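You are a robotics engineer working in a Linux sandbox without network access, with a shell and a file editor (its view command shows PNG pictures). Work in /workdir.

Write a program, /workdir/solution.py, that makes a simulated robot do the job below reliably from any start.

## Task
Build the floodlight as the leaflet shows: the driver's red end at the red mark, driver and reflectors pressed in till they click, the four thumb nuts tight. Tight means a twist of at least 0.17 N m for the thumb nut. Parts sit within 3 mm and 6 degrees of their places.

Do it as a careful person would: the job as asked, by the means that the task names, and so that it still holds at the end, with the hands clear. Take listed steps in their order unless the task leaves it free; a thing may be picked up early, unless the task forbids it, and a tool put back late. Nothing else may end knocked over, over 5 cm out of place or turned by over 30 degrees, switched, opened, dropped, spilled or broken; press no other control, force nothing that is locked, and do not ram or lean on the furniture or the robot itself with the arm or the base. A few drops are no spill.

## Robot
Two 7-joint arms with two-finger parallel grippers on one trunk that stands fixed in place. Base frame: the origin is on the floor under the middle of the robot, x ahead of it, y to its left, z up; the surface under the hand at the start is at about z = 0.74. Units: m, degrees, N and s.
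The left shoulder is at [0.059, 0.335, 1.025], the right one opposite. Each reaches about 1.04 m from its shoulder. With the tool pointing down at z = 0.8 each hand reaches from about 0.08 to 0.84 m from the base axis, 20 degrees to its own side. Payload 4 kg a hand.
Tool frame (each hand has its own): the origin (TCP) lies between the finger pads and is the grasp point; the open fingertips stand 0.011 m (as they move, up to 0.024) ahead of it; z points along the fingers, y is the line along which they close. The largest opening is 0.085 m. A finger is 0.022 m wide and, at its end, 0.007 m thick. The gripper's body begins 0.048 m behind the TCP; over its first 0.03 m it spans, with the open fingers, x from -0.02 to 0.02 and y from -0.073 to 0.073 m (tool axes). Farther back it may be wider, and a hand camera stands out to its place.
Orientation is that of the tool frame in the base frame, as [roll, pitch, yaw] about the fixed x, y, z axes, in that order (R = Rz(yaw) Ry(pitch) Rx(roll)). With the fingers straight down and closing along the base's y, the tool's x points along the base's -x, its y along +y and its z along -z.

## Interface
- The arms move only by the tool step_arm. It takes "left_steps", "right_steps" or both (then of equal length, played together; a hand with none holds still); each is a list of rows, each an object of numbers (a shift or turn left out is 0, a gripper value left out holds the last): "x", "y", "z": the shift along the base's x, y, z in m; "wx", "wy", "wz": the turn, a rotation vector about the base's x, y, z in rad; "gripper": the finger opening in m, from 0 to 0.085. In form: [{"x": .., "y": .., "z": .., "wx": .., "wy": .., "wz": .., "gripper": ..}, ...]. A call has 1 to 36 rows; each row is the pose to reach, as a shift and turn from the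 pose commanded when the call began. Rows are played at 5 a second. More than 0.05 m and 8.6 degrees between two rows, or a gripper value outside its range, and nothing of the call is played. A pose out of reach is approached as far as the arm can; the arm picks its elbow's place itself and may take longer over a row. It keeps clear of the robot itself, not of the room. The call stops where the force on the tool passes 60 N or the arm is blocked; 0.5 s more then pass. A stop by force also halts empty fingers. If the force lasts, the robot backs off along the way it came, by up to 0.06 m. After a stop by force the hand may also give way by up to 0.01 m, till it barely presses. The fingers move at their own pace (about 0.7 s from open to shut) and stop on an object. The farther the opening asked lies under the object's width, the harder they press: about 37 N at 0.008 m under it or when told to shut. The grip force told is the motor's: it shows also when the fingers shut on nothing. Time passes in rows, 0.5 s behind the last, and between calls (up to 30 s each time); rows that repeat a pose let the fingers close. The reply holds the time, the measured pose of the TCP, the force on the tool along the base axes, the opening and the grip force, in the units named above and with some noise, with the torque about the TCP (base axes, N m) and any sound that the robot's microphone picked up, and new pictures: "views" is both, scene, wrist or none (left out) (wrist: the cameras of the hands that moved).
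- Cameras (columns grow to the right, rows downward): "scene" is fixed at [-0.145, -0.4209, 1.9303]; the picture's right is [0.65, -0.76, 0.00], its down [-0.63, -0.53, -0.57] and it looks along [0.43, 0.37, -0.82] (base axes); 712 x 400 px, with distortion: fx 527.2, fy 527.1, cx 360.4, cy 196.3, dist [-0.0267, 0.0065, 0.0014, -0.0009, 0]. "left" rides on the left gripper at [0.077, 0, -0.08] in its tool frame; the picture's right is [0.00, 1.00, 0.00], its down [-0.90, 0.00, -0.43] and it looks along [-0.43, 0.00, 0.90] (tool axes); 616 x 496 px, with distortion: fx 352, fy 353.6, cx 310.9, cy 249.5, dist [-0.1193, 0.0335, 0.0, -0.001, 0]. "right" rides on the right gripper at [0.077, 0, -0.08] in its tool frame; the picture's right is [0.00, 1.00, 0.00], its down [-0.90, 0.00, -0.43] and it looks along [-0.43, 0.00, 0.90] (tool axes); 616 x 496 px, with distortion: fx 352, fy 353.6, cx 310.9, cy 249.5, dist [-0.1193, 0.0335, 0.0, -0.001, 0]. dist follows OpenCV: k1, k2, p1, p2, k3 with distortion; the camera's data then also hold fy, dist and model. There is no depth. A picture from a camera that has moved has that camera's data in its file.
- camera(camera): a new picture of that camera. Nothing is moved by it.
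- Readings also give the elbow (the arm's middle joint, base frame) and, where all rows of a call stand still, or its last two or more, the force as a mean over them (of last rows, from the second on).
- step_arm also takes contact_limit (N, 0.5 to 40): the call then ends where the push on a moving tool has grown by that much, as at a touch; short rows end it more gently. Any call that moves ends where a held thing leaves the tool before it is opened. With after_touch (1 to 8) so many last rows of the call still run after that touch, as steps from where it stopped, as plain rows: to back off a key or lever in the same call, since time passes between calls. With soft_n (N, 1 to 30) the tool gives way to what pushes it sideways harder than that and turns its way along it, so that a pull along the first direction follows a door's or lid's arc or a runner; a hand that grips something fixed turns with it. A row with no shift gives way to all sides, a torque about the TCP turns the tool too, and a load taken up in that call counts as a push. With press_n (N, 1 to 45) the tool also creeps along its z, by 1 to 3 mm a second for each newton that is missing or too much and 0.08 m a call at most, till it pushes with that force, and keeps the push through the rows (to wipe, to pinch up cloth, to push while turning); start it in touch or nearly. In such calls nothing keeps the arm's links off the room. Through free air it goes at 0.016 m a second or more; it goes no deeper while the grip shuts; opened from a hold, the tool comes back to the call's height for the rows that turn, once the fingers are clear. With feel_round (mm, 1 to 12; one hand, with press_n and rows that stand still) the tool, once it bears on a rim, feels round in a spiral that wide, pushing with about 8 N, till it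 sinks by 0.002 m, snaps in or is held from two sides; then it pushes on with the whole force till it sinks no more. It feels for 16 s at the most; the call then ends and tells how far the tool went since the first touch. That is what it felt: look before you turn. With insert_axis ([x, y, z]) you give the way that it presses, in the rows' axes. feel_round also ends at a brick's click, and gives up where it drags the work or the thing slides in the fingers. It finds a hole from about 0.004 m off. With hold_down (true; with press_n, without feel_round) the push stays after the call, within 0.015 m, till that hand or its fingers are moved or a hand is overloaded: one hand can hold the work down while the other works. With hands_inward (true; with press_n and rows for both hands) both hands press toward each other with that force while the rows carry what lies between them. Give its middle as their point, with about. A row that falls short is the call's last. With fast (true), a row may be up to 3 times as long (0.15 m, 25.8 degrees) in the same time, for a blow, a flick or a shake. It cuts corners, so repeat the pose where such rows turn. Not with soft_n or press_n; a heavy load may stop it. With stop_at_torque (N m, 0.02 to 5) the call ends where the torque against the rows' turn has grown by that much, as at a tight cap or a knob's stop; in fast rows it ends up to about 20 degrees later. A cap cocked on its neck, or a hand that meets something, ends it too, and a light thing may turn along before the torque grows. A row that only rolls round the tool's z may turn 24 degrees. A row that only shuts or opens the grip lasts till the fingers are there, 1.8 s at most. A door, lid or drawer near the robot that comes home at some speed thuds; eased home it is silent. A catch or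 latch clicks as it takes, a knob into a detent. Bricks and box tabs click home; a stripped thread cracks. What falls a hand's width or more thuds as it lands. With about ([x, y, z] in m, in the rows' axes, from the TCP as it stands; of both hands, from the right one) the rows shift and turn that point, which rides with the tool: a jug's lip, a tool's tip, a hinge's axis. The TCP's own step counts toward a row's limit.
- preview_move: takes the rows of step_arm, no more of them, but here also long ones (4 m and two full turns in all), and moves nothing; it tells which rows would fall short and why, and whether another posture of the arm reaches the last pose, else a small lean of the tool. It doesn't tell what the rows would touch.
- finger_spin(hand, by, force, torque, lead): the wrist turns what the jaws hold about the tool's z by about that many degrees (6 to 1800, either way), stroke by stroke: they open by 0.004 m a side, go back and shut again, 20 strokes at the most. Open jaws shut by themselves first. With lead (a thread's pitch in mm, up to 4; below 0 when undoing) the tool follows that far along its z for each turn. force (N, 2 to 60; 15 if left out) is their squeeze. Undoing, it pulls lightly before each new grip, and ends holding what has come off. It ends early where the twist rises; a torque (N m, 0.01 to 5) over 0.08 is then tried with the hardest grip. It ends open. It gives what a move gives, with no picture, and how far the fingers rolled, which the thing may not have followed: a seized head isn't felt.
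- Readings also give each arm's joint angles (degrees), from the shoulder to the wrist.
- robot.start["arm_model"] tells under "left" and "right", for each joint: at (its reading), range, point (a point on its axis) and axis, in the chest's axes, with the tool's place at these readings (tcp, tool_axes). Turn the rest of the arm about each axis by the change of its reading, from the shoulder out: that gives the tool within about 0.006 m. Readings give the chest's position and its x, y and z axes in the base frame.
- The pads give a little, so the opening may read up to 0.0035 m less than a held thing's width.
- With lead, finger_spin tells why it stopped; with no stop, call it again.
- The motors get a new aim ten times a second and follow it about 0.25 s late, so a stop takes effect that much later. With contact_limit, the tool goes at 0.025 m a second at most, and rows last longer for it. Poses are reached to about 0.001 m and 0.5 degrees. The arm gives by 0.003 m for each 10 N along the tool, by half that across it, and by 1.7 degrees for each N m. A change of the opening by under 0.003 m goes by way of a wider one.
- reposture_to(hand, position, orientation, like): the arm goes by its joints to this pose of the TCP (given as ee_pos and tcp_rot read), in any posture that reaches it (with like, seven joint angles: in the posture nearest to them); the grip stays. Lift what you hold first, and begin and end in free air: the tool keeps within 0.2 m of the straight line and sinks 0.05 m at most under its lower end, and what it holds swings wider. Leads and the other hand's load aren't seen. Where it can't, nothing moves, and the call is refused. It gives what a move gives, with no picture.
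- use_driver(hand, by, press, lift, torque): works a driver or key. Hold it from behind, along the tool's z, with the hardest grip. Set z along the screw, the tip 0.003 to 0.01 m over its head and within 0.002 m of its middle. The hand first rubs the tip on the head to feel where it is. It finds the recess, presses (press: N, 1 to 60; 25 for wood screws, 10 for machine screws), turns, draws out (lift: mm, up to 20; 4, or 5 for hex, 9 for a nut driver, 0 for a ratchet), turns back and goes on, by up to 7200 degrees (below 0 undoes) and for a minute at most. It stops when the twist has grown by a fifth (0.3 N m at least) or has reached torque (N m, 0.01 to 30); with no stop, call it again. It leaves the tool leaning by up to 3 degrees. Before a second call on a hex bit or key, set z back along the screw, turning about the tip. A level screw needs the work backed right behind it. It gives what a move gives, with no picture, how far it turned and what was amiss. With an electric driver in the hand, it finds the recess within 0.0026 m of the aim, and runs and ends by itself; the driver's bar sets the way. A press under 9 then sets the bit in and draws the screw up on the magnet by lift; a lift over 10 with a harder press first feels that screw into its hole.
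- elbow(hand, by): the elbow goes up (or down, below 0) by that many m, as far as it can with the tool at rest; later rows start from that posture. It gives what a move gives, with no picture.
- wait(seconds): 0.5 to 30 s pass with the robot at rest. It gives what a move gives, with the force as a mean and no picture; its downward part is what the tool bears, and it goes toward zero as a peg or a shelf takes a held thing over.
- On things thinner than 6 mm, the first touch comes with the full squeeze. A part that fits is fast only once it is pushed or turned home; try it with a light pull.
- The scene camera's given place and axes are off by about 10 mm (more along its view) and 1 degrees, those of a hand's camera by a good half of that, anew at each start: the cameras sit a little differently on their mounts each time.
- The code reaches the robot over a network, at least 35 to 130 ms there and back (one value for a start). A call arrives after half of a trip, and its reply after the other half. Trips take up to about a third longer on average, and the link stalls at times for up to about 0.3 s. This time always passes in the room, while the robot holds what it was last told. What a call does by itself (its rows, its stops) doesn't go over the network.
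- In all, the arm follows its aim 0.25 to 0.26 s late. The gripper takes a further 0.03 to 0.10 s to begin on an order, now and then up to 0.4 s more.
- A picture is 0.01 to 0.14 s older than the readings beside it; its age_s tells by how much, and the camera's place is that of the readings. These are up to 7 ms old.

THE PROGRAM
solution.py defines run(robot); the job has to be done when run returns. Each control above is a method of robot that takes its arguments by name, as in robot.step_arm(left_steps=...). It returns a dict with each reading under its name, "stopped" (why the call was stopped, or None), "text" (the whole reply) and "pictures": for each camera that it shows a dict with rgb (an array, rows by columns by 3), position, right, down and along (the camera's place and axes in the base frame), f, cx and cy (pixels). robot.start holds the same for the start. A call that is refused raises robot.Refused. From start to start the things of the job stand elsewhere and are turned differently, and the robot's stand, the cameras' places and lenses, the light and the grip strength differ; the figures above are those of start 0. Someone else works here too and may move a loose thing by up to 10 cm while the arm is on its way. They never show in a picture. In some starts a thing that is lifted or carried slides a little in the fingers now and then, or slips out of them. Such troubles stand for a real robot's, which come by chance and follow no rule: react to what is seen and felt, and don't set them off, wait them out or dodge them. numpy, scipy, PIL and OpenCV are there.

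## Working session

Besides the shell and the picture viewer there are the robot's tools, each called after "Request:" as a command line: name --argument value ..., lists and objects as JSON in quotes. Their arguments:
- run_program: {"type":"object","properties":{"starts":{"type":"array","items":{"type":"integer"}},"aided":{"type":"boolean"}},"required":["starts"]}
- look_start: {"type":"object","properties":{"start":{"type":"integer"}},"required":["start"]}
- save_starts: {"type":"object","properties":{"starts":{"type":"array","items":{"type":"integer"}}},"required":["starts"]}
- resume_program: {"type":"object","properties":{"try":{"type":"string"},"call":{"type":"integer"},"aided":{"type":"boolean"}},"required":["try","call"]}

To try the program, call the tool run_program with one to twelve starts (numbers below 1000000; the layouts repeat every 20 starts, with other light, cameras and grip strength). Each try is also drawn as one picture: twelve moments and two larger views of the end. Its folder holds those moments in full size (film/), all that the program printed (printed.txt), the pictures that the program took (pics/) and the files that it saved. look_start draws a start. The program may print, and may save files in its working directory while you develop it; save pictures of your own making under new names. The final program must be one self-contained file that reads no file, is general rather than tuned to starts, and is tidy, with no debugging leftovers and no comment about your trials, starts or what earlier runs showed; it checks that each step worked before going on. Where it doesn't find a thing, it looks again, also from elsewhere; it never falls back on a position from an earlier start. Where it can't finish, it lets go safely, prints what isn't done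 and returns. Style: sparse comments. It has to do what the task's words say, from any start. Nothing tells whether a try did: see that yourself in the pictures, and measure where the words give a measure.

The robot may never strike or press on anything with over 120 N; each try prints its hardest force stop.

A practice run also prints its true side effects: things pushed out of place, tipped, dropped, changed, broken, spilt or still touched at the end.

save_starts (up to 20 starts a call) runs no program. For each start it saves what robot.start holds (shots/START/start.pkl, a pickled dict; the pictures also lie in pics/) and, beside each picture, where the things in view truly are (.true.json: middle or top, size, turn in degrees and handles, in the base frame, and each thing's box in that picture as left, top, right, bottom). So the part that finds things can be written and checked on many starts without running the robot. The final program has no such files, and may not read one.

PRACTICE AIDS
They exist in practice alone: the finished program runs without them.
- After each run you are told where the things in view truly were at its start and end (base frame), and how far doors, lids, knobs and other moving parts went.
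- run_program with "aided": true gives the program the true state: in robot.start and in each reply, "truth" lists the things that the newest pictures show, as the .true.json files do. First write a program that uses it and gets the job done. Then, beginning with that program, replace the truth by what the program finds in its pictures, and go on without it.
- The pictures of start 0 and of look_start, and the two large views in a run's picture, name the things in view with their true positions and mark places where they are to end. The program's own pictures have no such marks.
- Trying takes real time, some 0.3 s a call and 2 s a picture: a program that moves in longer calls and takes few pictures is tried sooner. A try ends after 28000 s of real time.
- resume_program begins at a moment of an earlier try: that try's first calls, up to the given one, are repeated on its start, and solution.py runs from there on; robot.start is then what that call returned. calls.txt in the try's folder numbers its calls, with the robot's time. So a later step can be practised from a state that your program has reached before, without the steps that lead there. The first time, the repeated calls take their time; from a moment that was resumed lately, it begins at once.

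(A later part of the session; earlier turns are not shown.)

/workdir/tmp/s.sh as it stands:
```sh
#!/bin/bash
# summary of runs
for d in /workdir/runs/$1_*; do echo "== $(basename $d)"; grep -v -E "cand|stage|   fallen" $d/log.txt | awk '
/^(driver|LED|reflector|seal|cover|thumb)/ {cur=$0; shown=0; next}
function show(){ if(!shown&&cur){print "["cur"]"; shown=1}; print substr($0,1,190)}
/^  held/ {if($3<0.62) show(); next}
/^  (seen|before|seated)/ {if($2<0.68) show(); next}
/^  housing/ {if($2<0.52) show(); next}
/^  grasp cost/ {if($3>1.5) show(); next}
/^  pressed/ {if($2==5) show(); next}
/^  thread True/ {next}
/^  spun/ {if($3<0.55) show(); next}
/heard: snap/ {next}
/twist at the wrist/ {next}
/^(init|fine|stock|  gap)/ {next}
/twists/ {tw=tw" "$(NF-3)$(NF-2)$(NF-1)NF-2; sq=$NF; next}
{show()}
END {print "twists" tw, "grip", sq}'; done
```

Request:
run_program --starts '[42,44,52,53,55,56,57,58,59,60]'

```text
start 42: the program ran to its end; ended at 2293 s after 862 calls; force stops 0; side effects: none; picture: runs/024_start42/film.png
truly, at the start (base frame, m): floodlight housing middle [0.408, 0.238, 0.772], turned 10.0 degrees; led module middle [0.487, -0.012, 0.759], turned -94.0 degrees; led module middle [0.482, -0.084, 0.759], turned -94.0 degrees; led module middle [0.476, -0.155, 0.759], turned -94.0 degrees; seal frame middle [0.4, 0.512, 0.76], turned -91.0 degrees; glazed cover middle [0.564, 0.51, 0.778], turned -91.0 degrees; led driver middle [0.553, -0.089, 0.758], turned -94.0 degrees; reflector cup middle [0.582, 0.093, 0.749], turned -88.0 degrees; reflector cup middle [0.469, 0.083, 0.749], turned 32.0 degrees; reflector cup middle [0.393, -0.206, 0.749], turned 47.0 degrees; thumb nut middle [0.385, 0.085, 0.748], turned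 -131.0 degrees; thumb nut middle [0.318, -0.04, 0.754], turned 140.0 degrees; thumb nut middle [0.332, -0.1, 0.754], turned 86.0 degrees; thumb nut middle [0.399, -0.127, 0.754], turned -88.0 degrees; address label middle [0.595, -0.345, 0.815], turned -90.0 degrees; label feeder middle [0.621, -0.345, 0.777], turned -90.0 degrees
truly, at the end (base frame, m): floodlight housing middle [0.405, 0.239, 0.772], turned 9.0 degrees; led module middle [0.459, 0.21, 0.763], turned 9.0 degrees; led module middle [0.411, 0.203, 0.763], turned 8.0 degrees; led module middle [0.361, 0.196, 0.763], turned 9.0 degrees; seal frame middle [0.406, 0.224, 0.788], turned 9.0 degrees; glazed cover middle [0.406, 0.225, 0.811], turned 9.0 degrees; led driver middle [0.401, 0.26, 0.77], turned 9.0 degrees; reflector cup middle [0.411, 0.203, 0.776], turned -177.0 degrees; reflector cup middle [0.361, 0.196, 0.776], turned 72.0 degrees; reflector cup middle [0.459, 0.21, 0.776], turned 173.0 degrees; thumb nut middle [0.482, 0.298, 0.805], turned -84.0 degrees; thumb nut middle [0.501, 0.178, 0.805], turned -120.0 degrees; thumb nut middle [0.313, 0.272, 0.805], turned 122.0 degrees; thumb nut middle [0.331, 0.151, 0.805], turned -29.0 degrees; floodlight cover board middle [0.476, 0.511, 0.749], turned -91.0 degrees; red banana plug middle [0.519, -0.66, 0.746], turned 0.0 degrees
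Looking again: the left hand lost its part.
Looking again: the right hand lost its part.
Looking again: the reflector has turned in the fingers.
Looking again: the left hand lost its part.
Looking again: the thumb nut is no longer between the fingers.
The floodlight is built.

start 44: the program ran to its end; ended at 1852 s after 668 calls; force stops 0; side effects: none; picture: runs/024_start44/film.png
truly, at the start (base frame, m): floodlight housing middle [0.441, 0.235, 0.772], turned -169.0 degrees; led module middle [0.528, -0.01, 0.759], turned -90.0 degrees; led module middle [0.528, -0.082, 0.759], turned -90.0 degrees; led module middle [0.528, -0.154, 0.759], turned -90.0 degrees; seal frame middle [0.406, 0.494, 0.76], turned -89.0 degrees; glazed cover middle [0.591, 0.524, 0.778], turned 90.0 degrees; led driver middle [0.6, -0.082, 0.758], turned -90.0 degrees; reflector cup middle [0.407, 0.088, 0.749], turned -127.0 degrees; reflector cup middle [0.636, 0.234, 0.749], turned 147.0 degrees; reflector cup middle [0.437, -0.125, 0.755], turned 165.0 degrees; thumb nut middle [0.414, 0.009, 0.754], turned 44.0 degrees; thumb nut middle [0.38, -0.055, 0.754], turned 90.0 degrees; thumb nut middle [0.38, -0.109, 0.754], turned 90.0 degrees; thumb nut middle [0.56, -0.263, 0.748], turned 121.0 degrees; floodlight parts board middle [0.488, -0.082, 0.747], turned -90.0 degrees; address label middle [0.645, -0.345, 0.815], turned -90.0 degrees
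truly, at the end (base frame, m): floodlight housing middle [0.44, 0.234, 0.772], turned -169.0 degrees; led module middle [0.482, 0.28, 0.763], turned 11.0 degrees; led module middle [0.433, 0.269, 0.763], turned 11.0 degrees; led module middle [0.384, 0.26, 0.763], turned -169.0 degrees; seal frame middle [0.437, 0.248, 0.788], turned 11.0 degrees; glazed cover middle [0.438, 0.248, 0.811], turned -169.0 degrees; led driver middle [0.444, 0.213, 0.77], turned -169.0 degrees; reflector cup middle [0.433, 0.269, 0.776], turned -19.0 degrees; reflector cup middle [0.482, 0.28, 0.776], turned -134.0 degrees; reflector cup middle [0.384, 0.26, 0.776], turned -71.0 degrees; thumb nut middle [0.534, 0.204, 0.805], turned 60.0 degrees; thumb nut middle [0.51, 0.324, 0.805], turned 165.0 degrees; thumb nut middle [0.365, 0.172, 0.805], turned 132.0 degrees; thumb nut middle [0.342, 0.291, 0.805], turned 164.0 degrees; floodlight cover board middle [0.482, 0.495, 0.749], turned -89.0 degrees; red banana plug middle [0.569, -0.661, 0.746], turned 0.0 degrees
The floodlight is built.

start 52: the program ran to its end; ended at 1718 s after 553 calls; force stops 0; side effects: none; picture: runs/024_start52/film.png
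truly, at the start (base frame, m): floodlight housing middle [0.546, 0.185, 0.772], turned -89.0 degrees; led module middle [0.545, 0.007, 0.759], turned -90.0 degrees; led module middle [0.545, -0.065, 0.759], turned -90.0 degrees; led module middle [0.545, -0.137, 0.759], turned -90.0 degrees; seal frame middle [0.41, 0.451, 0.76], turned -90.0 degrees; glazed cover middle [0.601, 0.413, 0.778], turned 86.0 degrees; led driver middle [0.61, -0.026, 0.758], turned 84.0 degrees; reflector cup middle [0.402, -0.251, 0.749], turned -16.0 degrees; reflector cup middle [0.609, -0.221, 0.749], turned 38.0 degrees; reflector cup middle [0.363, -0.022, 0.755], turned -65.0 degrees; thumb nut middle [0.465, 0.032, 0.754], turned 145.0 degrees; thumb nut middle [0.468, -0.065, 0.754], turned -23.0 degrees; thumb nut middle [0.426, -0.089, 0.754], turned 4.0 degrees; thumb nut middle [0.484, -0.22, 0.748], turned -112.0 degrees; address label middle [0.645, -0.345, 0.815], turned -90.0 degrees; floodlight parts board middle [0.505, -0.065, 0.747], turned -90.0 degrees
truly, at the end (base frame, m): floodlight housing middle [0.547, 0.185, 0.772], turned -90.0 degrees; led module middle [0.511, 0.235, 0.763], turned -90.0 degrees; led module middle [0.511, 0.185, 0.763], turned -90.0 degrees; led module middle [0.512, 0.134, 0.763], turned -89.0 degrees; seal frame middle [0.533, 0.184, 0.788], turned -89.0 degrees; glazed cover middle [0.534, 0.184, 0.811], turned 90.0 degrees; led driver middle [0.569, 0.185, 0.77], turned -89.0 degrees; reflector cup middle [0.511, 0.185, 0.776], turned 15.0 degrees; reflector cup middle [0.512, 0.134, 0.776], turned 53.0 degrees; reflector cup middle [0.511, 0.235, 0.776], turned -42.0 degrees; thumb nut middle [0.472, 0.098, 0.805], turned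 163.0 degrees; thumb nut middle [0.471, 0.27, 0.805], turned 26.0 degrees; thumb nut middle [0.594, 0.099, 0.805], turned 34.0 degrees; thumb nut middle [0.593, 0.271, 0.805], turned -57.0 degrees; floodlight cover board middle [0.486, 0.451, 0.749], turned -90.0 degrees; red banana plug middle [0.569, -0.661, 0.746], turned 0.0 degrees
The floodlight is built.

start 53: the program ran to its end; ended at 1757 s after 598 calls; force stops 0; side effects: none; picture: runs/024_start53/film.png
truly, at the start (base frame, m): floodlight housing middle [0.495, 0.176, 0.772], turned -85.0 degrees; led module middle [0.495, 0.007, 0.759], turned -90.0 degrees; led module middle [0.495, -0.065, 0.759], turned -90.0 degrees; led module middle [0.495, -0.137, 0.759], turned -90.0 degrees; seal frame middle [0.37, 0.502, 0.76], turned -89.0 degrees; glazed cover middle [0.561, 0.468, 0.778], turned -78.0 degrees; led driver middle [0.567, -0.065, 0.758], turned -90.0 degrees; reflector cup middle [0.316, 0.106, 0.749], turned 33.0 degrees; reflector cup middle [0.284, -0.204, 0.749], turned -96.0 degrees; reflector cup middle [0.356, 0.021, 0.755], turned -129.0 degrees; thumb nut middle [0.289, 0.168, 0.748], turned -90.0 degrees; thumb nut middle [0.347, -0.038, 0.754], turned 90.0 degrees; thumb nut middle [0.389, -0.078, 0.754], turned 72.0 degrees; thumb nut middle [0.277, -0.138, 0.748], turned 178.0 degrees; address label middle [0.595, -0.345, 0.815], turned -90.0 degrees; label feeder middle [0.621, -0.345, 0.777], turned -90.0 degrees
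truly, at the end (base frame, m): floodlight housing middle [0.494, 0.176, 0.772], turned -85.0 degrees; led module middle [0.454, 0.223, 0.763], turned -85.0 degrees; led module middle [0.458, 0.173, 0.763], turned -85.0 degrees; led module middle [0.463, 0.123, 0.763], turned -85.0 degrees; seal frame middle [0.481, 0.175, 0.788], turned -85.0 degrees; glazed cover middle [0.479, 0.175, 0.811], turned -85.0 degrees; led driver middle [0.516, 0.178, 0.77], turned -85.0 degrees; reflector cup middle [0.463, 0.123, 0.776], turned 52.0 degrees; reflector cup middle [0.454, 0.223, 0.776], turned -53.0 degrees; reflector cup middle [0.458, 0.173, 0.776], turned -109.0 degrees; thumb nut middle [0.533, 0.266, 0.805], turned -43.0 degrees; thumb nut middle [0.412, 0.255, 0.805], turned 89.0 degrees; thumb nut middle [0.427, 0.084, 0.805], turned -88.0 degrees; floodlight cover board middle [0.446, 0.503, 0.749], turned -89.0 degrees; red banana plug middle [0.519, -0.661, 0.746], turned 0.0 degrees; red banana plug middle [0.561, -0.661, 0.746], turned 0.0 degrees
The floodlight is built.

start 55: the program ran to its end; ended at 1002 s after 346 calls; force stops 0; side effects: fl module is still touched; picture: runs/024_start55/film.png
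truly, at the start (base frame, m): floodlight housing middle [0.507, 0.034, 0.772], turned -175.0 degrees; led module middle [0.496, -0.136, 0.759], turned -91.0 degrees; led module middle [0.495, -0.208, 0.759], turned -91.0 degrees; led module middle [0.493, -0.28, 0.759], turned -91.0 degrees; seal frame middle [0.384, 0.323, 0.76], turned -85.0 degrees; glazed cover middle [0.548, 0.337, 0.778], turned -85.0 degrees; led driver middle [0.587, -0.178, 0.758], turned -74.0 degrees; reflector cup middle [0.71, -0.215, 0.749], turned -11.0 degrees; reflector cup middle [0.453, -0.431, 0.749], turned -25.0 degrees; reflector cup middle [0.423, -0.362, 0.749], turned 11.0 degrees; thumb nut middle [0.398, -0.136, 0.754], turned -144.0 degrees; thumb nut middle [0.347, -0.178, 0.754], turned 89.0 degrees; thumb nut middle [0.386, -0.239, 0.754], turned -75.0 degrees; thumb nut middle [0.356, -0.414, 0.748], turned -125.0 degrees; address label middle [0.595, -0.495, 0.815], turned -90.0 degrees; floodlight leaflet middle [0.772, 0.091, 0.873], turned -97.0 degrees
truly, at the end (base frame, m): floodlight housing middle [0.507, 0.033, 0.772], turned -175.0 degrees; led module middle [0.554, 0.073, 0.763], turned 5.0 degrees; led module middle [0.245, 0.085, 0.801], turned 19.0 degrees; led module middle [0.504, 0.068, 0.763], turned 5.0 degrees; seal frame middle [0.384, 0.323, 0.76], turned -85.0 degrees; glazed cover middle [0.548, 0.337, 0.778], turned -85.0 degrees; led driver middle [0.509, 0.011, 0.77], turned -175.0 degrees; reflector cup middle [0.71, -0.215, 0.749], turned -11.0 degrees; reflector cup middle [0.453, -0.431, 0.749], turned -25.0 degrees; reflector cup middle [0.423, -0.362, 0.749], turned 11.0 degrees; thumb nut middle [0.398, -0.136, 0.754],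 turned -144.0 degrees; thumb nut middle [0.347, -0.178, 0.754], turned 89.0 degrees; thumb nut middle [0.386, -0.239, 0.754], turned -75.0 degrees; thumb nut middle [0.356, -0.414, 0.748], turned -125.0 degrees; floodlight cover board middle [0.46, 0.329, 0.749], turned -85.0 degrees; floodlight parts board middle [0.455, -0.207, 0.747], turned -91.0 degrees
Looking again: the right hand lost its part.
Looking again: the right hand lost its part.
Looking again: the left arm fell short of a pose.
Looking again: the left arm fell short of a pose.
Looking again: the left arm fell short of a pose.
Looking again: the left arm fell short of a pose.
Looking again: the left arm fell short of a pose.
Looking again: the left arm fell short of a pose.
Looking again: the left arm fell short of a pose.
Looking again: the left arm fell short of a pose.
Stopped: the LED module could not be fitted.
Stopped: the left arm fell short of a pose.
Not done: LED module, reflector, reflector, reflector, seal frame, cover, thumb nut, thumb nut, thumb nut, thumb nut.

start 56: the program ran to its end; ended at 1816 s after 618 calls; force stops 0; side effects: none; picture: runs/024_start56/film.png
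truly, at the start (base frame, m): floodlight housing middle [0.369, 0.154, 0.772], turned -109.0 degrees; led module middle [0.435, -0.056, 0.759], turned -91.0 degrees; led module middle [0.435, -0.128, 0.759], turned -91.0 degrees; led module middle [0.434, -0.2, 0.759], turned -91.0 degrees; seal frame middle [0.317, 0.433, 0.76], turned -88.0 degrees; glazed cover middle [0.481, 0.437, 0.778], turned -88.0 degrees; led driver middle [0.589, -0.152, 0.752], turned 75.0 degrees; reflector cup middle [0.541, 0.193, 0.749], turned -20.0 degrees; reflector cup middle [0.308, -0.307, 0.749], turned -127.0 degrees; reflector cup middle [0.35, -0.136, 0.755], turned 59.0 degrees; thumb nut middle [0.388, -0.068, 0.754], turned -82.0 degrees; thumb nut middle [0.253, -0.095, 0.754], turned -40.0 degrees; thumb nut middle [0.286, -0.153, 0.754], turned 89.0 degrees; thumb nut middle [0.361, -0.221, 0.754], turned 33.0 degrees; address label middle [0.545, -0.395, 0.815], turned -90.0 degrees; floodlight leaflet middle [0.742, 0.173, 0.873], turned -83.0 degrees
truly, at the end (base frame, m): floodlight housing middle [0.368, 0.153, 0.772], turned -110.0 degrees; led module middle [0.316, 0.118, 0.763], turned -110.0 degrees; led module middle [0.351, 0.213, 0.763], turned -110.0 degrees; led module middle [0.333, 0.166, 0.763], turned -110.0 degrees; seal frame middle [0.355, 0.157, 0.788], turned -110.0 degrees; glazed cover middle [0.355, 0.158, 0.811], turned -110.0 degrees; led driver middle [0.388, 0.146, 0.77], turned -110.0 degrees; reflector cup middle [0.333, 0.166, 0.776], turned 7.0 degrees; reflector cup middle [0.316, 0.118, 0.776], turned -110.0 degrees; reflector cup middle [0.351, 0.213, 0.776], turned 70.0 degrees; thumb nut middle [0.326, 0.26, 0.805],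 turned -45.0 degrees; thumb nut middle [0.441, 0.218, 0.805], turned 62.0 degrees; thumb nut middle [0.383, 0.056, 0.805], turned 92.0 degrees; thumb nut middle [0.268, 0.098, 0.805], turned 81.0 degrees; floodlight cover board middle [0.393, 0.435, 0.749], turned -88.0 degrees; red banana plug middle [0.469, -0.71, 0.746], turned 0.0 degrees
Looking again: the reflector is no longer between the fingers.
The floodlight is built.

start 57: the program ran to its end; ended at 1730 s after 615 calls; force stops 0; side effects: none; picture: runs/024_start57/film.png
truly, at the start (base frame, m): floodlight housing middle [0.481, 0.262, 0.772], turned 2.0 degrees; led module middle [0.495, 0.057, 0.759], turned -90.0 degrees; led module middle [0.495, -0.015, 0.759], turned -90.0 degrees; led module middle [0.495, -0.087, 0.759], turned -90.0 degrees; seal frame middle [0.364, 0.518, 0.76], turned -84.0 degrees; glazed cover middle [0.568, 0.498, 0.778], turned -85.0 degrees; led driver middle [0.572, 0.019, 0.758], turned -48.0 degrees; reflector cup middle [0.341, -0.188, 0.749], turned 39.0 degrees; reflector cup middle [0.429, 0.058, 0.755], turned 164.0 degrees; reflector cup middle [0.561, -0.099, 0.755], turned -177.0 degrees; thumb nut middle [0.336, 0.135, 0.748], turned 56.0 degrees; thumb nut middle [0.338, 0.048, 0.754], turned -65.0 degrees; thumb nut middle [0.347, -0.042, 0.754], turned 90.0 degrees; thumb nut middle [0.474, -0.166, 0.748], turned 53.0 degrees; address label middle [0.595, -0.295, 0.815], turned -90.0 degrees; floodlight parts board middle [0.455, -0.015, 0.747], turned -90.0 degrees
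truly, at the end (base frame, m): floodlight housing middle [0.481, 0.261, 0.772], turned 2.0 degrees; led module middle [0.532, 0.226, 0.763], turned 2.0 degrees; led module middle [0.431, 0.223, 0.763], turned 2.0 degrees; led module middle [0.481, 0.225, 0.763], turned 2.0 degrees; seal frame middle [0.481, 0.248, 0.788], turned 2.0 degrees; glazed cover middle [0.481, 0.247, 0.811], turned 1.0 degrees; led driver middle [0.48, 0.283, 0.77], turned 2.0 degrees; reflector cup middle [0.481, 0.225, 0.776], turned 161.0 degrees; reflector cup middle [0.431, 0.223, 0.776], turned -97.0 degrees; reflector cup middle [0.532, 0.226, 0.776], turned -77.0 degrees; thumb nut middle [0.393, 0.305, 0.805], turned 100.0 degrees; thumb nut middle [0.397, 0.183, 0.805], turned -43.0 degrees; thumb nut middle [0.565, 0.311, 0.805], turned 150.0 degrees; thumb nut middle [0.569, 0.189, 0.805], turned 87.0 degrees; floodlight cover board middle [0.44, 0.526, 0.749], turned -84.0 degrees; red banana plug middle [0.519, -0.611, 0.746], turned 0.0 degrees
The floodlight is built.

start 58: the program ran to its end; ended at 1814 s after 629 calls; force stops 0; side effects: none; picture: runs/024_start58/film.png
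truly, at the start (base frame, m): floodlight housing middle [0.521, 0.176, 0.772], turned -96.0 degrees; led module middle [0.495, 0.007, 0.759], turned -90.0 degrees; led module middle [0.495, -0.065, 0.759], turned -90.0 degrees; led module middle [0.495, -0.137, 0.759], turned -90.0 degrees; seal frame middle [0.397, 0.519, 0.76], turned -93.0 degrees; glazed cover middle [0.593, 0.573, 0.777], turned -6.0 degrees; led driver middle [0.575, -0.084, 0.758], turned 52.0 degrees; reflector cup middle [0.373, -0.253, 0.749], turned -103.0 degrees; reflector cup middle [0.315, 0.188, 0.749], turned 20.0 degrees; reflector cup middle [0.443, -0.209, 0.749], turned 39.0 degrees; thumb nut middle [0.293, 0.106, 0.748], turned 81.0 degrees; thumb nut middle [0.313, -0.061, 0.754], turned -166.0 degrees; thumb nut middle [0.306, -0.13, 0.754], turned -177.0 degrees; thumb nut middle [0.278, -0.181, 0.748], turned 31.0 degrees; address label middle [0.595, -0.345, 0.815], turned -90.0 degrees; label feeder middle [0.621, -0.345, 0.777], turned -90.0 degrees
truly, at the end (base frame, m): floodlight housing middle [0.521, 0.176, 0.772], turned -96.0 degrees; led module middle [0.49, 0.23, 0.763], turned -97.0 degrees; led module middle [0.484, 0.18, 0.763], turned -96.0 degrees; led module middle [0.478, 0.131, 0.763], turned -96.0 degrees; seal frame middle [0.507, 0.178, 0.788], turned -96.0 degrees; glazed cover middle [0.507, 0.178, 0.811], turned -96.0 degrees; led driver middle [0.542, 0.173, 0.77], turned -96.0 degrees; reflector cup middle [0.484, 0.18, 0.776], turned -80.0 degrees; reflector cup middle [0.49, 0.23, 0.776], turned 13.0 degrees; reflector cup middle [0.478, 0.131, 0.776], turned 55.0 degrees; thumb nut middle [0.557, 0.085, 0.805], turned 72.0 degrees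; thumb nut middle [0.436, 0.099, 0.805], turned -146.0 degrees; thumb nut middle [0.455, 0.27, 0.805], turned 110.0 degrees; floodlight cover board middle [0.472, 0.515, 0.749], turned -93.0 degrees; red banana plug middle [0.519, -0.66, 0.746], turned 0.0 degrees; red banana plug middle [0.561, -0.66, 0.746], turned 0.0 degrees
Looking again: the thumb nut is no longer between the fingers.
The floodlight is built.

start 59: the program ran to its end; ended at 3178 s after 1093 calls; force stops 0; side effects: none; picture: runs/024_start59/film.png
truly, at the start (base frame, m): floodlight housing middle [0.387, 0.201, 0.772], turned 19.0 degrees; led module middle [0.455, 0.021, 0.759], turned -93.0 degrees; led module middle [0.451, -0.051, 0.759], turned -93.0 degrees; led module middle [0.448, -0.123, 0.759], turned -93.0 degrees; seal frame middle [0.325, 0.508, 0.76], turned -89.0 degrees; glazed cover middle [0.54, 0.589, 0.775], turned -18.0 degrees; led driver middle [0.526, -0.076, 0.758], turned -104.0 degrees; reflector cup middle [0.388, -0.117, 0.755], turned -176.0 degrees; reflector cup middle [0.294, -0.248, 0.749], turned -41.0 degrees; reflector cup middle [0.277, -0.017, 0.755], turned -89.0 degrees; thumb nut middle [0.354, 0.016, 0.754], turned 58.0 degrees; thumb nut middle [0.388, -0.055, 0.754], turned -42.0 degrees; thumb nut middle [0.302, -0.071, 0.754], turned 87.0 degrees; thumb nut middle [0.271, -0.119, 0.754], turned -72.0 degrees; address label middle [0.545, -0.345, 0.815], turned -90.0 degrees; floodlight parts board middle [0.411, -0.049, 0.747], turned -93.0 degrees
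truly, at the end (base frame, m): floodlight housing middle [0.386, 0.203, 0.772], turned 18.0 degrees; led module middle [0.35, 0.153, 0.763], turned -162.0 degrees; led module middle [0.398, 0.168, 0.763], turned -162.0 degrees; led module middle [0.445, 0.184, 0.763], turned 18.0 degrees; seal frame middle [0.391, 0.19, 0.788], turned -162.0 degrees; glazed cover middle [0.391, 0.189, 0.811], turned -162.0 degrees; led driver middle [0.379, 0.224, 0.77], turned 19.0 degrees; reflector cup middle [0.398, 0.168, 0.776], turned 135.0 degrees; reflector cup middle [0.35, 0.153, 0.776], turned -76.0 degrees; reflector cup middle [0.445, 0.184, 0.776], turned -144.0 degrees; thumb nut middle [0.328, 0.105, 0.805], turned 52.0 degrees; thumb nut middle [0.289, 0.22, 0.805], turned 3.0 degrees; thumb nut middle [0.453, 0.275, 0.805], turned 132.0 degrees; thumb nut middle [0.491, 0.159, 0.805], turned 47.0 degrees; floodlight cover board middle [0.401, 0.509, 0.749], turned -89.0 degrees; red banana plug middle [0.469, -0.66, 0.746], turned 0.0 degrees
Looking again: the left hand lost its part.
Looking again: the reflector is no longer between the fingers.
Looking again: the thumb nut does not get tight.
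Looking again: the thumb nut does not get tight.
The floodlight is built.

start 60: the program ran to its end; ended at 1873 s after 642 calls; force stops 0; side effects: none; picture: runs/024_start60/film.png
truly, at the start (base frame, m): floodlight housing middle [0.363, 0.185, 0.772], turned 4.0 degrees; led module middle [0.445, -0.022, 0.759], turned -90.0 degrees; led module middle [0.444, -0.094, 0.759], turned -90.0 degrees; led module middle [0.444, -0.166, 0.759], turned -90.0 degrees; seal frame middle [0.342, 0.429, 0.76], turned -75.0 degrees; glazed cover middle [0.501, 0.471, 0.778], turned -75.0 degrees; led driver middle [0.373, -0.113, 0.758], turned -99.0 degrees; reflector cup middle [0.369, -0.021, 0.755], turned 90.0 degrees; reflector cup middle [0.366, -0.286, 0.749], turned 167.0 degrees; reflector cup middle [0.621, -0.139, 0.749], turned 123.0 degrees; thumb nut middle [0.333, 0.056, 0.748], turned -43.0 degrees; thumb nut middle [0.32, -0.018, 0.754], turned -164.0 degrees; thumb nut middle [0.258, -0.061, 0.754], turned 18.0 degrees; thumb nut middle [0.253, -0.171, 0.754], turned 68.0 degrees; address label middle [0.545, -0.395, 0.815], turned -90.0 degrees; floodlight leaflet middle [0.763, 0.143, 0.873], turned -91.0 degrees
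truly, at the end (base frame, m): floodlight housing middle [0.362, 0.188, 0.772], turned 5.0 degrees; led module middle [0.415, 0.155, 0.763], turned 5.0 degrees; led module middle [0.314, 0.148, 0.763], turned 5.0 degrees; led module middle [0.364, 0.152, 0.763], turned 5.0 degrees; seal frame middle [0.362, 0.173, 0.788], turned -175.0 degrees; glazed cover middle [0.363, 0.174, 0.811], turned -175.0 degrees; led driver middle [0.36, 0.209, 0.77], turned 5.0 degrees; reflector cup middle [0.415, 0.155, 0.776], turned 139.0 degrees; reflector cup middle [0.314, 0.148, 0.776], turned -76.0 degrees; reflector cup middle [0.364, 0.152, 0.776], turned -134.0 degrees; thumb nut middle [0.444, 0.241, 0.805], turned -27.0 degrees; thumb nut middle [0.282, 0.106, 0.805], turned -132.0 degrees; thumb nut middle [0.272, 0.227, 0.805], turned 32.0 degrees; thumb nut middle [0.454, 0.12, 0.805], turned 116.0 degrees; floodlight cover board middle [0.416, 0.449, 0.749], turned -75.0 degrees; red banana plug middle [0.469, -0.711, 0.746], turned 0.0 degrees
Looking again: the thumb nut is no longer between the fingers.
The floodlight is built.
```

```bash
cd /workdir; rm -rf tmp/src_024; cp -r src tmp/src_024; sed -i 's|^/heard: snap/ {next}|/heard: snap/ {next}\n/doubtful \\[\\]/ {next}|; s/substr(\$0,1,190)/substr($0,1,150)/' tmp/s.sh; tmp/s.sh 024
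```

```text
== 024_start42
[LED module left 0.23 call 167]
  !! 184 stopped in row 9 (left hand): the held thing left the tool; the commanded pose is now the measured one ['stopped in row 9 (left hand): the he
Looking again: the left hand lost its part.
[reflector right 0.18 call 255]
  !! 273 stopped in row 7 (right hand): the held thing left the tool; the commanded pose is now the measured one ['stopped in row 7 (right hand): the 
Looking again: the right hand lost its part.
[reflector left 0.23 call 337]
  held 105 0.59 [ 0.1 -0.1  0.  -0.7 -1.5  0. ] 
[reflector left 0.44 call 371]
  held 114 0.42 [  8.4  -0.1   2.3   0.7 -79.5  -0. ] 
  held 115 0.41 [ -0.5  -0.1   3.1   0.4 197.7   0.3] 
  held 116 0.45 [ 0.2 -0.   0.  -0.4 -0.3  0. ] 
  held 117 0.48 [   7.8   -0.1   -2.6   -2.4 -240.6   -0.5] 
  held 118 0.44 [   4.8    0.2   -1.5    0.1 -167.1   -0.8] 
Looking again: the reflector has turned in the fingers.
  set down 0.31 [564. 220. 746.]
[seal frame left 0.4 call 476]
  !! 492 stopped in row 19 (left hand): the held thing left the tool; the commanded pose is now the measured one ['stopped in row 19 (left hand): the 
Looking again: the left hand lost its part.
[cover left 0.34 call 561]
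  housing 0.51 277 [-0.2 -0.  -0.  -0.   0.  -0.4]
[thumb nut left 0.08 call 761]
  before 0.12 [ 0.2 -0.2  0.1  2.3  3.8  0. ]
Looking again: the thumb nut is no longer between the fingers.
[thumb nut left 0.15 call 800]
The floodlight is built.
twists 0.32,0.23,0.37]4 [0.3,0.31,0.38]3 0.25,0.33,0.35]4 0.3,0.24,0.43]5 grip 32.5
== 024_start44
[cover left 0.33 call 356]
  housing 0.49 218 [0.2 0.2 0.1 0.  0.  2. ]
[thumb nut right 1.22 call 601]
  housing 0.51 257 [ 0.   1.1 -0.1 -0.   0.2 -3.8]
The floodlight is built.
twists 0.08,0.11,0.04]10 -0.01,0.07,0.01]10 0.12,0.11,0.25]10 0.04,0.08,0.2]10 0.14,0.12,0.07]10 grip 21.9
== 024_start52
[thumb nut left 1.69 call 499]
  grasp cost 1.69 wind 97 room 0.003
The floodlight is built.
twists [0.35,0.38,0.4]3 0.34,0.24,0.45]6 0.35,0.31,0.39]7 [0.29,0.32,0.43]3 grip 41.5
== 024_start53
[LED module right 0.05 call 161]
  !! 191 stopped in row 6 (right hand): it sank and bears again, or is held from two sides; the commanded pose is now the measured one ['the right too
  pressed 5 [-0.4  0.2 -0.1  3.7  2.4 -5.3] [-0.2 -1.4  0.4] False
[thumb nut left 2.26 call 540]
  grasp cost 2.26 wind 65 room 0.002
  grasp cost 1.92 wind 65 room 0.003
The floodlight is built.
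twists 0.3,0.3,0.35]4 0.26,0.31,0.35]6 0.32,0.27,0.34]5 0.39,0.3,0.45]5 grip 41.6
== 024_start55
[LED module right 0.24 call 116]
  !! 128 stopped in row 16 (right hand): the held thing left the tool; the commanded pose is now the measured one ['stopped in row 16 (right hand): th
Looking again: the right hand lost its part.
  examined [ 540.7 -679.4  753. ] [57, 58, 59, 60, 61] 0 None
  examined [ 780.4 -641.8  753. ] [62, 63] 0 None
  examined [505.7  47.2 767.2] [64, 65, 66, 67, 68] 1.14 (160, array([508. ,  54.6, 768.3]), '')
[LED module left inf call 185]
  turning right 6.6 lean 32 (np.float64(37.795858748450456), 3.5) waist [-12.6  -0.   29.6] room 0.005
  set down 0.51 [360.   43.4 766.1]
  examined [356.3  44.2 753. ] [70, 71, 72, 73, 74] 0.78 (90, array([356.8,  42.4, 759.3]), '')
[LED module left inf call 211]
  turning right 0.77 lean 32 (np.float64(58.1752617554516), 0) waist [-8.   0.  18.5] room 0.036
  set down 0.55 [324.  44. 746.]
  !! 220 stopped in row 28 (right hand): the held thing left the tool; the commanded pose is now the measured one ['stopped in row 28 (right hand): th
Looking again: the right hand lost its part.
  examined [312.8  31.4 753. ] [88, 89, 90, 91, 92] 1.03 (180, array([314.3,  29.9, 746.4]), '')
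[LED module left inf call 289]
  turning right 5.09 lean 40 (np.float64(49.95916279913619), 2) waist [ 8. -0. 22.] room 0.059
  set down 0.65 [320.   92.1 766. ]
  examined [323.7  92.1 753. ] [103, 104, 105, 106, 107] 0.91 (90, array([323.3,  90.7, 759. ]), '')
[LED module left inf call 315]
  turning left 1.3 lean 40 (np.float64(50.044369699774855), 0) waist [-8.   0.  18.5] room 0.008
  before 0.46 [-0.3  0.  -0.3  0.9 -8.8  4.8]
  set down 0.65 [340.  92. 746.]
  !! 328 None ["left hand out of reach, approached as far as the arm can: row 6 (row 6: the arm would meet the robot's body; short by 0.004 m and 0.0 
Looking again: the left arm fell short of a pose.
  set down 0.2 [324.  92. 746.]
  tight way -0.103
  !! 331 None ["left hand out of reach, approached as far as the arm can: row 8 (row 8: the arm would meet the robot's body; short by 0.009 m and 0.0 
Looking again: the left arm fell short of a pose.
  !! 333 None ["left hand out of reach, approached as far as the arm can: row 10 (row 10: the arm would meet the robot's body; short by 0.003 m and 0.
Looking again: the left arm fell short of a pose.
  !! 335 None ["left hand out of reach, approached as far as the arm can: row 3 (row 3: the arm would meet the robot's body; short by 0.003 m and 0.0 
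Looking again: the left arm fell short of a pose.
  !! 337 None ["left hand out of reach, approached as far as the arm can: row 3 (row 3: the arm would meet the robot's body; short by 0.003 m and 0.0 
Looking again: the left arm fell short of a pose.
  !! 339 None ["left hand out of reach, approached as far as the arm can: row 3 (row 3: the arm would meet the robot's body; short by 0.003 m and 0.0 
Looking again: the left arm fell short of a pose.
  !! 341 None ["left hand out of reach, approached as far as the arm can: row 3 (row 3: the arm would meet the robot's body; short by 0.003 m and 0.0 
Looking again: the left arm fell short of a pose.
  !! 343 None ["left hand out of reach, approached as far as the arm can: row 3 (row 3: the arm would meet the robot's body; short by 0.003 m and 0.0 
Looking again: the left arm fell short of a pose.
Stopped: the LED module could not be fitted.
  !! 346 None ["left hand out of reach, approached as far as the arm can: row 26 (row 26: the arm would meet the robot's body; short by 0.003 m and 0.
Stopped: the left arm fell short of a pose.
Not done: LED module, reflector, reflector, reflector, seal frame, cover, thumb nut, thumb nut, thumb nut, thumb nut.
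twists grip 
== 024_start56
[driver right 2.35 call 55]
  grasp cost 2.35 wind 303 room 0.003
  grasp cost 2.47 wind 303 room 0.003
[LED module left 2.09 call 154]
  grasp cost 2.09 wind 136 room 0.002
  grasp cost 2.05 wind 136 room 0.002
[reflector left 0.07 call 192]
  before 0.0 [0. 0. 0. 0. 0. 0.]
Looking again: the reflector is no longer between the fingers.
[thumb nut right 1.85 call 564]
  grasp cost 1.85 wind 118 room 0.003
The floodlight is built.
twists 0.29,0.29,0.33]7 0.23,0.19,0.33]10 0.12,0.38,0.44]5 [0.4,0.34,0.3]3 grip 44.4
== 024_start57
[thumb nut left 0.04 call 557]
The floodlight is built.
twists [0.3,0.28,0.32]3 0.34,0.33,0.43]7 0.25,0.15,0.37]10 [0.29,0.27,0.34]3 grip 34.1
== 024_start58
[thumb nut left 0.02 call 362]
  before 0.05 [-0.1 -0.1 -0.3 -0.3  0.2  0. ]
Looking again: the thumb nut is no longer between the fingers.
[thumb nut left 1.83 call 572]
  grasp cost 1.83 wind 55 room 0.003
  grasp cost 2.51 wind 122 room 0.001
The floodlight is built.
twists 0.27,0.36,0.31]6 0.19,0.32,0.25]10 0.31,0.24,0.4]5 0.33,0.32,0.33]5 grip 28.7
== 024_start59
[LED module left 0.19 call 95]
Looking again: the left hand lost its part.
  !! 111 stopped in row 1 (left hand): the held thing left the tool; the commanded pose is now the measured one ['stopped in row 1 (left hand): the he
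[reflector left 0.19 call 282]
  held 86 0.59 [ 0.2  0.6  0.   1.8 -0.9  0. ] 
  held 87 0.6 [ 1.5  0.7  0.  -0.8 -2.   0. ] 
  held 88 0.57 [-0.1  0.   0.  -0.6 -1.9 -0. ] 
[reflector left 0.2 call 321]
  before 0.07 [-0.6 -0.3 -0.1  2.1 -6.2  0. ]
Looking again: the reflector is no longer between the fingers.
[reflector left 0.21 call 359]
  before 0.64 [-1.6 -0.   2.2 -2.4 28.7  0. ]
[cover left 0.23 call 432]
  housing 0.49 235 [ 0.   0.2 -0.1 -0.   0.  -0.1]
[thumb nut left 0.01 call 462]
Looking again: the thumb nut does not get tight.
[thumb nut right 0.04 call 790]
Looking again: the thumb nut does not get tight.
[thumb nut left 0.79 call 1031]
The floodlight is built.
twists 0.02,0.13,0.19]10 0.03,0.13,0.18]10 -0.03,0.15,0.26]10 0.06,0.2,0.22]10 0.03,0.11,0.21]10 0.03,0.09,0.18]10 0.1,0.18,0.16]10 -0.04,0.19,0.22]10 0.01,0.07,0.22]10 0.01,0.14,0.23]10 0.03,0.06,0.18]10 0.01,-0.1,0.17]10 0.08,0.04,0.08]10 0.03,0.06,0.1]10 0.1,0.09,0.19]10 0.02,0.15,0.19]10 -0.0,0.09,0.21]10 0.03,0.09,0.22]10 0.02,0.09,0.24]10 0.1,0.16,0.22]10 0.0,0.17,0.29]10 0.06,-0.05,0.11]10 grip 21.9
== 024_start60
[LED module right 0.2 call 168]
  pressed 5 [ 1.3 -0.9 -1.   3.9 -7.6  2.2] [-4.2  1.4  7.5] False
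[cover left 0.3 call 346]
  housing 0.51 239 [ 0.1  0.4  0.   0.   0.  -0.3]
  housing 0.51 240 [ 0.1 -0.2 -0.2  0.   0.   1.1]
[thumb nut right 1.58 call 482]
  grasp cost 1.58 wind 54 room 0.004
[thumb nut left 3.49 call 534]
  grasp cost 3.49 wind 84 room 0.001
  grasp cost 4.25 wind 122 room 0.0
  before 0.12 [ 0.2 -0.5 -0.4  0.8  3.4  0. ]
Looking again: the thumb nut is no longer between the fingers.
[thumb nut left 0.01 call 574]
The floodlight is built.
twists 0.22,0.12,0.07]10 0.31,0.33,0.32]5 0.21,0.32,0.39]4 0.29,0.32,0.31]5 grip 26.5
```

```bash
cd /workdir; grep -E "twists|spun|^thumb|Looking" runs/024_start59/log.txt | cut -c1-150; grep -E "twists|spun" runs/024_start44/log.txt | cut -c1-150
```

```text
Looking again: the left hand lost its part.
Looking again: the reflector is no longer between the fingers.
thumb nut left 0.01 call 462
  spun None 0.87 [ 0.   0.1  3.5  0.4  1.  -0. ] [ 0.   0.1 -4.2 -7.2 12.2 -0.1] 
  spun None 0.86 [ 0.1  0.   0.9  0.6  5.9 -0. ] [-0.2 -0.3  0.7 10.2 -1.7  0. ] 
  spun 320.0 0.79 [-0.1 -0.   0.1  0.1 -0.2  0. ] [-0.4 -0.  -0.6  1.3  5.2  0. ] 
  twists [0.19, 0.22, 0.1, 0.1, 0.13, 0.05, 0.08, 0.02, 0.13, 0.19] 21.9
  spun 181.0 0.86 [-0.   0.1  0.6 -0.1 -1.8  0. ] [-0.2 -0.  -2.2  3.8  1.4  0. ] 
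  twists [0.2, 0.2, 0.21, 0.18, 0.12, 0.12, -0.02, 0.03, 0.13, 0.18] 21.7
  spun 153.0 0.88 [-0.1  0.1  0.4 -1.8  0.8  0. ] [ 0.  -0.1 -1.3  0.1 -2.2  0. ] 
  twists [0.21, 0.22, 0.15, 0.17, 0.07, 0.09, 0.07, -0.03, 0.15, 0.26] 21.7
  spun 122.0 0.82 [0.  0.1 0.6 1.6 1.4 0. ] [ 0.4 -0.2 -2.2  3.6  4.8  0. ] 
  twists [0.13, 0.12, 0.21, 0.14, 0.11, 0.1, 0.04, 0.06, 0.2, 0.22] 21.9
  spun 196.0 0.83 [-0.  -0.2  0.  -1.9 -0.8  0. ] [ 0.3 -0.4 -1.7  1.3  1.4  0. ] 
  twists [0.19, 0.19, 0.18, 0.19, 0.11, 0.1, 0.1, 0.03, 0.11, 0.21] 21.8
  spun 58.0 0.83 [-0.1  0.2  0.5  1.  -6.6 -0. ] [ 0.7 -0.1 -1.4  2.1  1.3 -0. ] 
  twists [0.07, 0.13, 0.13, 0.19, 0.13, 0.08, -0.03, 0.03, 0.09, 0.18] 21.7
  spun 1.0 0.84 [-0.   0.2  0.6  2.9 -0.5 -0. ] [-2.  -0.2 -1.4 -0.1 -0.6  0. ] 
  twists [0.17, 0.16, 0.15, 0.07, 0.1, 0.05, 0.07, 0.1, 0.18, 0.16] 22.4
Looking again: the thumb nut does not get tight.
thumb nut left 1.07 call 644
  spun 352.0 0.87 [-0.   0.2  0.6  1.1  0.5  0. ] [ 0.2 -0.  -1.8  3.3 -1.  -0. ] 
  twists [0.23, 0.18, 0.16, 0.1, 0.1, 0.1, 0.05, -0.04, 0.19, 0.22] 21.9
  spun 58.0 0.92 [ 0.  -0.3  0.2 -1.6  1.2  0. ] [-0.3 -0.4 -0.6  2.3 -3.2 -0. ] 
  twists [0.12, 0.05, 0.16, 0.19, 0.08, 0.07, 0.07, 0.01, 0.07, 0.22] 21.6
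  spun 1.0 0.86 [ 0.  -0.1  0.3  2.2 -0.6 -0. ] [-0.4 -0.4 -1.  -2.6  2.5 -0. ] 
  twists [0.27, 0.17, 0.14, 0.19, 0.07, 0.09, 0.07, 0.01, 0.14, 0.23] 21.7
  spun 1.0 0.78 [-0.1  0.2  0.4  0.1 -1.  -0. ] [ 0.2 -0.2 -1.2 -1.5 -1.   0. ] 
thumb nut left 0.01 call 712
  spun None 0.82 [-0.1 -0.1  4.1  0.4  1.3 -0. ] [ -0.4  -0.5  -7.5   4.1 -13.1  -0. ] 
  spun None 0.74 [-0.  -0.1  1.5  1.6  1.6 -0. ] [-0.1 -0.1  0.7 14.5  7.9  0.1] 
  spun 379.0 0.79 [ 0.  -0.  -0.2  0.5  2.5 -0. ] [-0.3 -0.4  1.2  4.4  8.3  0. ] 
  twists [0.21, 0.12, 0.12, 0.08, 0.08, 0.08, 0.11, 0.03, 0.06, 0.18] 22.1
  spun 114.0 0.84 [-0.3  0.1  0.3 -2.9 -7.   0. ] [ 0.7 -0.2 -2.1 -7.5 -4.2  0. ] 
  twists [0.31, 0.15, 0.15, 0.13, 0.07, 0.13, 0.06, 0.01, -0.1, 0.17] 22.2
  spun 2.0 0.8 [-0.  -0.1 -0.2 -1.4  4.2  0. ] [-0.6 -0.5 -0.7  1.  -2.  -0. ] 
thumb nut right 0.04 call 790
  spun None 0.88 [-0.  -0.   3.4  1.3  2.6  0. ] [ 0.4  0.2 -5.2 -8.2  7.  -0. ] 
  spun None 0.83 [-0.   0.1  0.7  0.9  3.4 -0. ] [0.5 0.1 1.8 2.2 7.1 0. ] 
  spun 245.0 0.79 [-0.1 -0.1  1.1  1.6 -1.  -0. ] [ -0.6   0.1   0.   -0.5 -10.8   0. ] 
  twists [0.18, 0.15, 0.15, 0.16, 0.16, 0.11, 0.12, 0.08, 0.04, 0.08] 21.5
  spun 2.0 0.82 [-0.1  0.1  0.7  1.3 -3.8 -0. ] [ 0.2  0.6 -0.8 -2.6 -4.4  0. ] 
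  twists [0.26, 0.16, 0.2, 0.16, 0.15, 0.14, 0.06, 0.03, 0.06, 0.1] 21.7
  spun 271.0 0.76 [ 0.  -0.1  0.2 -2.2 -1.   0. ] [-1.2  0.3 -1.4  1.4  5.7  0. ] 
  twists [0.1, 0.22, 0.17, 0.11, 0.11, 0.09, 0.06, 0.1, 0.09, 0.19] 21.4
  spun None 0.82 [-0.1  0.1  0.5 -0.2 -1.7 -0. ] [  0.5   0.7  -2.   -2.3 -14.9   0. ] 
  spun 2.0 0.8 [-0.1  0.2  0.5  3.  -2.9 -0. ] [ 0.5  0.6 -1.8 -0.6  2.4 -0. ] 
  twists [0.21, 0.18, 0.17, 0.15, 0.15, 0.1, 0.06, 0.02, 0.15, 0.19] 22.0
  spun 57.0 0.87 [ 0.1 -0.2 -0.1 -1.   2.2  0. ] [-1.   0.2 -1.  -2.4 -2.3  0. ] 
  twists [0.21, 0.26, 0.18, 0.11, 0.02, 0.12, 0.04, -0.0, 0.09, 0.21] 21.8
  spun 419.0 0.83 [ 0.  -0.1 -0.3  4.5  5.3 -0. ] [-0.5  0.1 -1.3 -2.9 -5.9  0. ] 
  twists [0.22, 0.12, 0.16, 0.15, 0.12, 0.07, 0.08, 0.03, 0.09, 0.22] 21.7
Looking again: the thumb nut does not get tight.
thumb nut right 1.02 call 963
  spun 18.0 0.88 [-0.1 -0.2  0.1 -0.2 -0.8  0. ] [ 0.1 -0.1 -0.1 -2.8  2.1 -0. ] 
  twists [0.25, 0.21, 0.16, 0.2, 0.09, 0.09, 0.03, 0.02, 0.09, 0.24] 21.8
  spun 212.0 0.8 [ 0.  -0.2  0.3 -0.1 -2.5 -0. ] [-0.1  0.2 -0.9  0.6 -4.7 -0. ] 
  twists [0.17, 0.22, 0.17, 0.18, 0.15, 0.11, 0.04, 0.1, 0.16, 0.22] 21.4
  spun 142.0 0.78 [ 0.1 -0.   0.2 -0.1 -1.   0. ] [-1.7  0.6 -1.  -1.2 -9.8  0. ] 
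  twists [0.26, 0.06, 0.19, 0.1, 0.12, 0.06, 0.06, 0.0, 0.17, 0.29] 21.6
  spun 0.0 0.82 [-0.1  0.2  0.6  2.  -4.  -0. ] [ 1.   0.7 -0.5  0.7  1.2 -0. ] 
thumb nut left 0.79 call 1031
  spun None 0.89 [ 0.1 -0.4  3.6 -0.7  2.1 -0. ] [ -1.1  -1.   -4.  -14.9   5.6  -0. ] 
  spun None 0.86 [ 0.  -0.4  1.4 -2.1  1.3  0. ] [ 0.  -0.7 -0.2  2.4 12.7  0. ] 
  spun 322.0 0.87 [-0.1 -0.2 -0.1  0.1 -2.4 -0. ] [ 0.2 -0.3 -1.  -4.1  1.9 -0. ] 
  twists [0.27, 0.23, 0.23, 0.13, 0.09, 0.12, 0.08, 0.06, -0.05, 0.11] 21.9
  spun None 0.88 [ 0.   0.2  3.4  1.8  2.3 -0. ] [ -0.4   0.1  -4.2   4.4 -15.5  -0. ] 
  spun None 0.84 [ 0.   0.3  1.1  4.9  1.9 -0. ] [-0.3  0.5  2.6  7.9 -5.2 -0. ] 
  spun 322.0 0.82 [-0.   0.   0.   3.   2.6 -0. ] [-0.1 -0.1  0.1 -5.   2.7 -0. ] 
  twists [0.25, 0.29, 0.23, 0.21, 0.13, 0.15, 0.13, 0.08, 0.11, 0.04] 22.2
  spun None 0.84 [-0.1 -0.   3.2  0.4 -3.2 -0. ] [ 0.6 -0.1 -4.3 -8.6 -6.2  0. ] 
  spun None 0.83 [-0.1  0.   0.8  2.2 -1.  -0. ] [  1.1  -0.2   1.5  -7.1 -13.2   0. ] 
  spun 322.0 0.88 [ 0.   0.4  0.1 -1.   3.5  0. ] [ 0.   0.1 -0.1 -5.9 -1.6  0. ] 
  twists [0.2, 0.3, 0.11, 0.21, 0.2, 0.22, 0.14, -0.01, 0.07, 0.01] 22.0
  spun 2.0 0.82 [-0.1  0.2  0.1  1.  -3.4  0. ] [-0.1  0.3 -2.   4.8  0.2 -0. ] 
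  spun None 0.88 [-0.   0.1  3.5 -1.2 -3.3  0. ] [ 0.1 -0.2 -3.2 -4.4 -6.8  0. ] 
  spun None 0.84 [-0.   0.2  1.1  1.  -3.5  0. ] [ 0.6  0.3  1.4 12.9  7.2  0.1] 
  spun 461.0 0.87 [ 0.1 -0.1 -0.   2.2 10.   0. ] [  1.   -0.2  -1.2   0.3 -11.4  -0. ] 
  twists [0.18, 0.18, 0.12, 0.18, 0.1, 0.1, 0.05, 0.12, 0.11, 0.25] 21.9
  spun 1.0 0.86 [ 0.2  0.1 -0.   0.1  8.   0. ] [-0.  -0.  -1.  -5.5  4.4 -0. ] 
  twists [0.26, 0.19, 0.2, 0.2, 0.15, 0.11, 0.1, 0.04, 0.08, 0.2] 21.9
  spun 0.0 0.86 [ 0.   0.2  0.2 -0.2  5.7  0. ] [ 0.2  0.4 -1.  -2.3  1.3 -0. ] 
  spun None 0.83 [-0.   0.2  3.   1.2 -2.7 -0. ] [-0.4  0.5 -3.7 -8.8 -2.8  0. ] 
  spun None 0.82 [-0.1  0.3  0.9  1.9 -3.4 -0. ] [  0.5   0.5  -0.5  -3.7 -11.4   0. ] 
  spun 270.0 0.86 [-0.  -0.   0.3 -1.2 -8.8  0. ] [-0.9  0.1 -1.1 -2.6  0.4 -0. ] 
  twists [0.13, 0.25, 0.29, 0.19, 0.16, 0.13, 0.16, 0.14, 0.12, 0.07] 21.9
```

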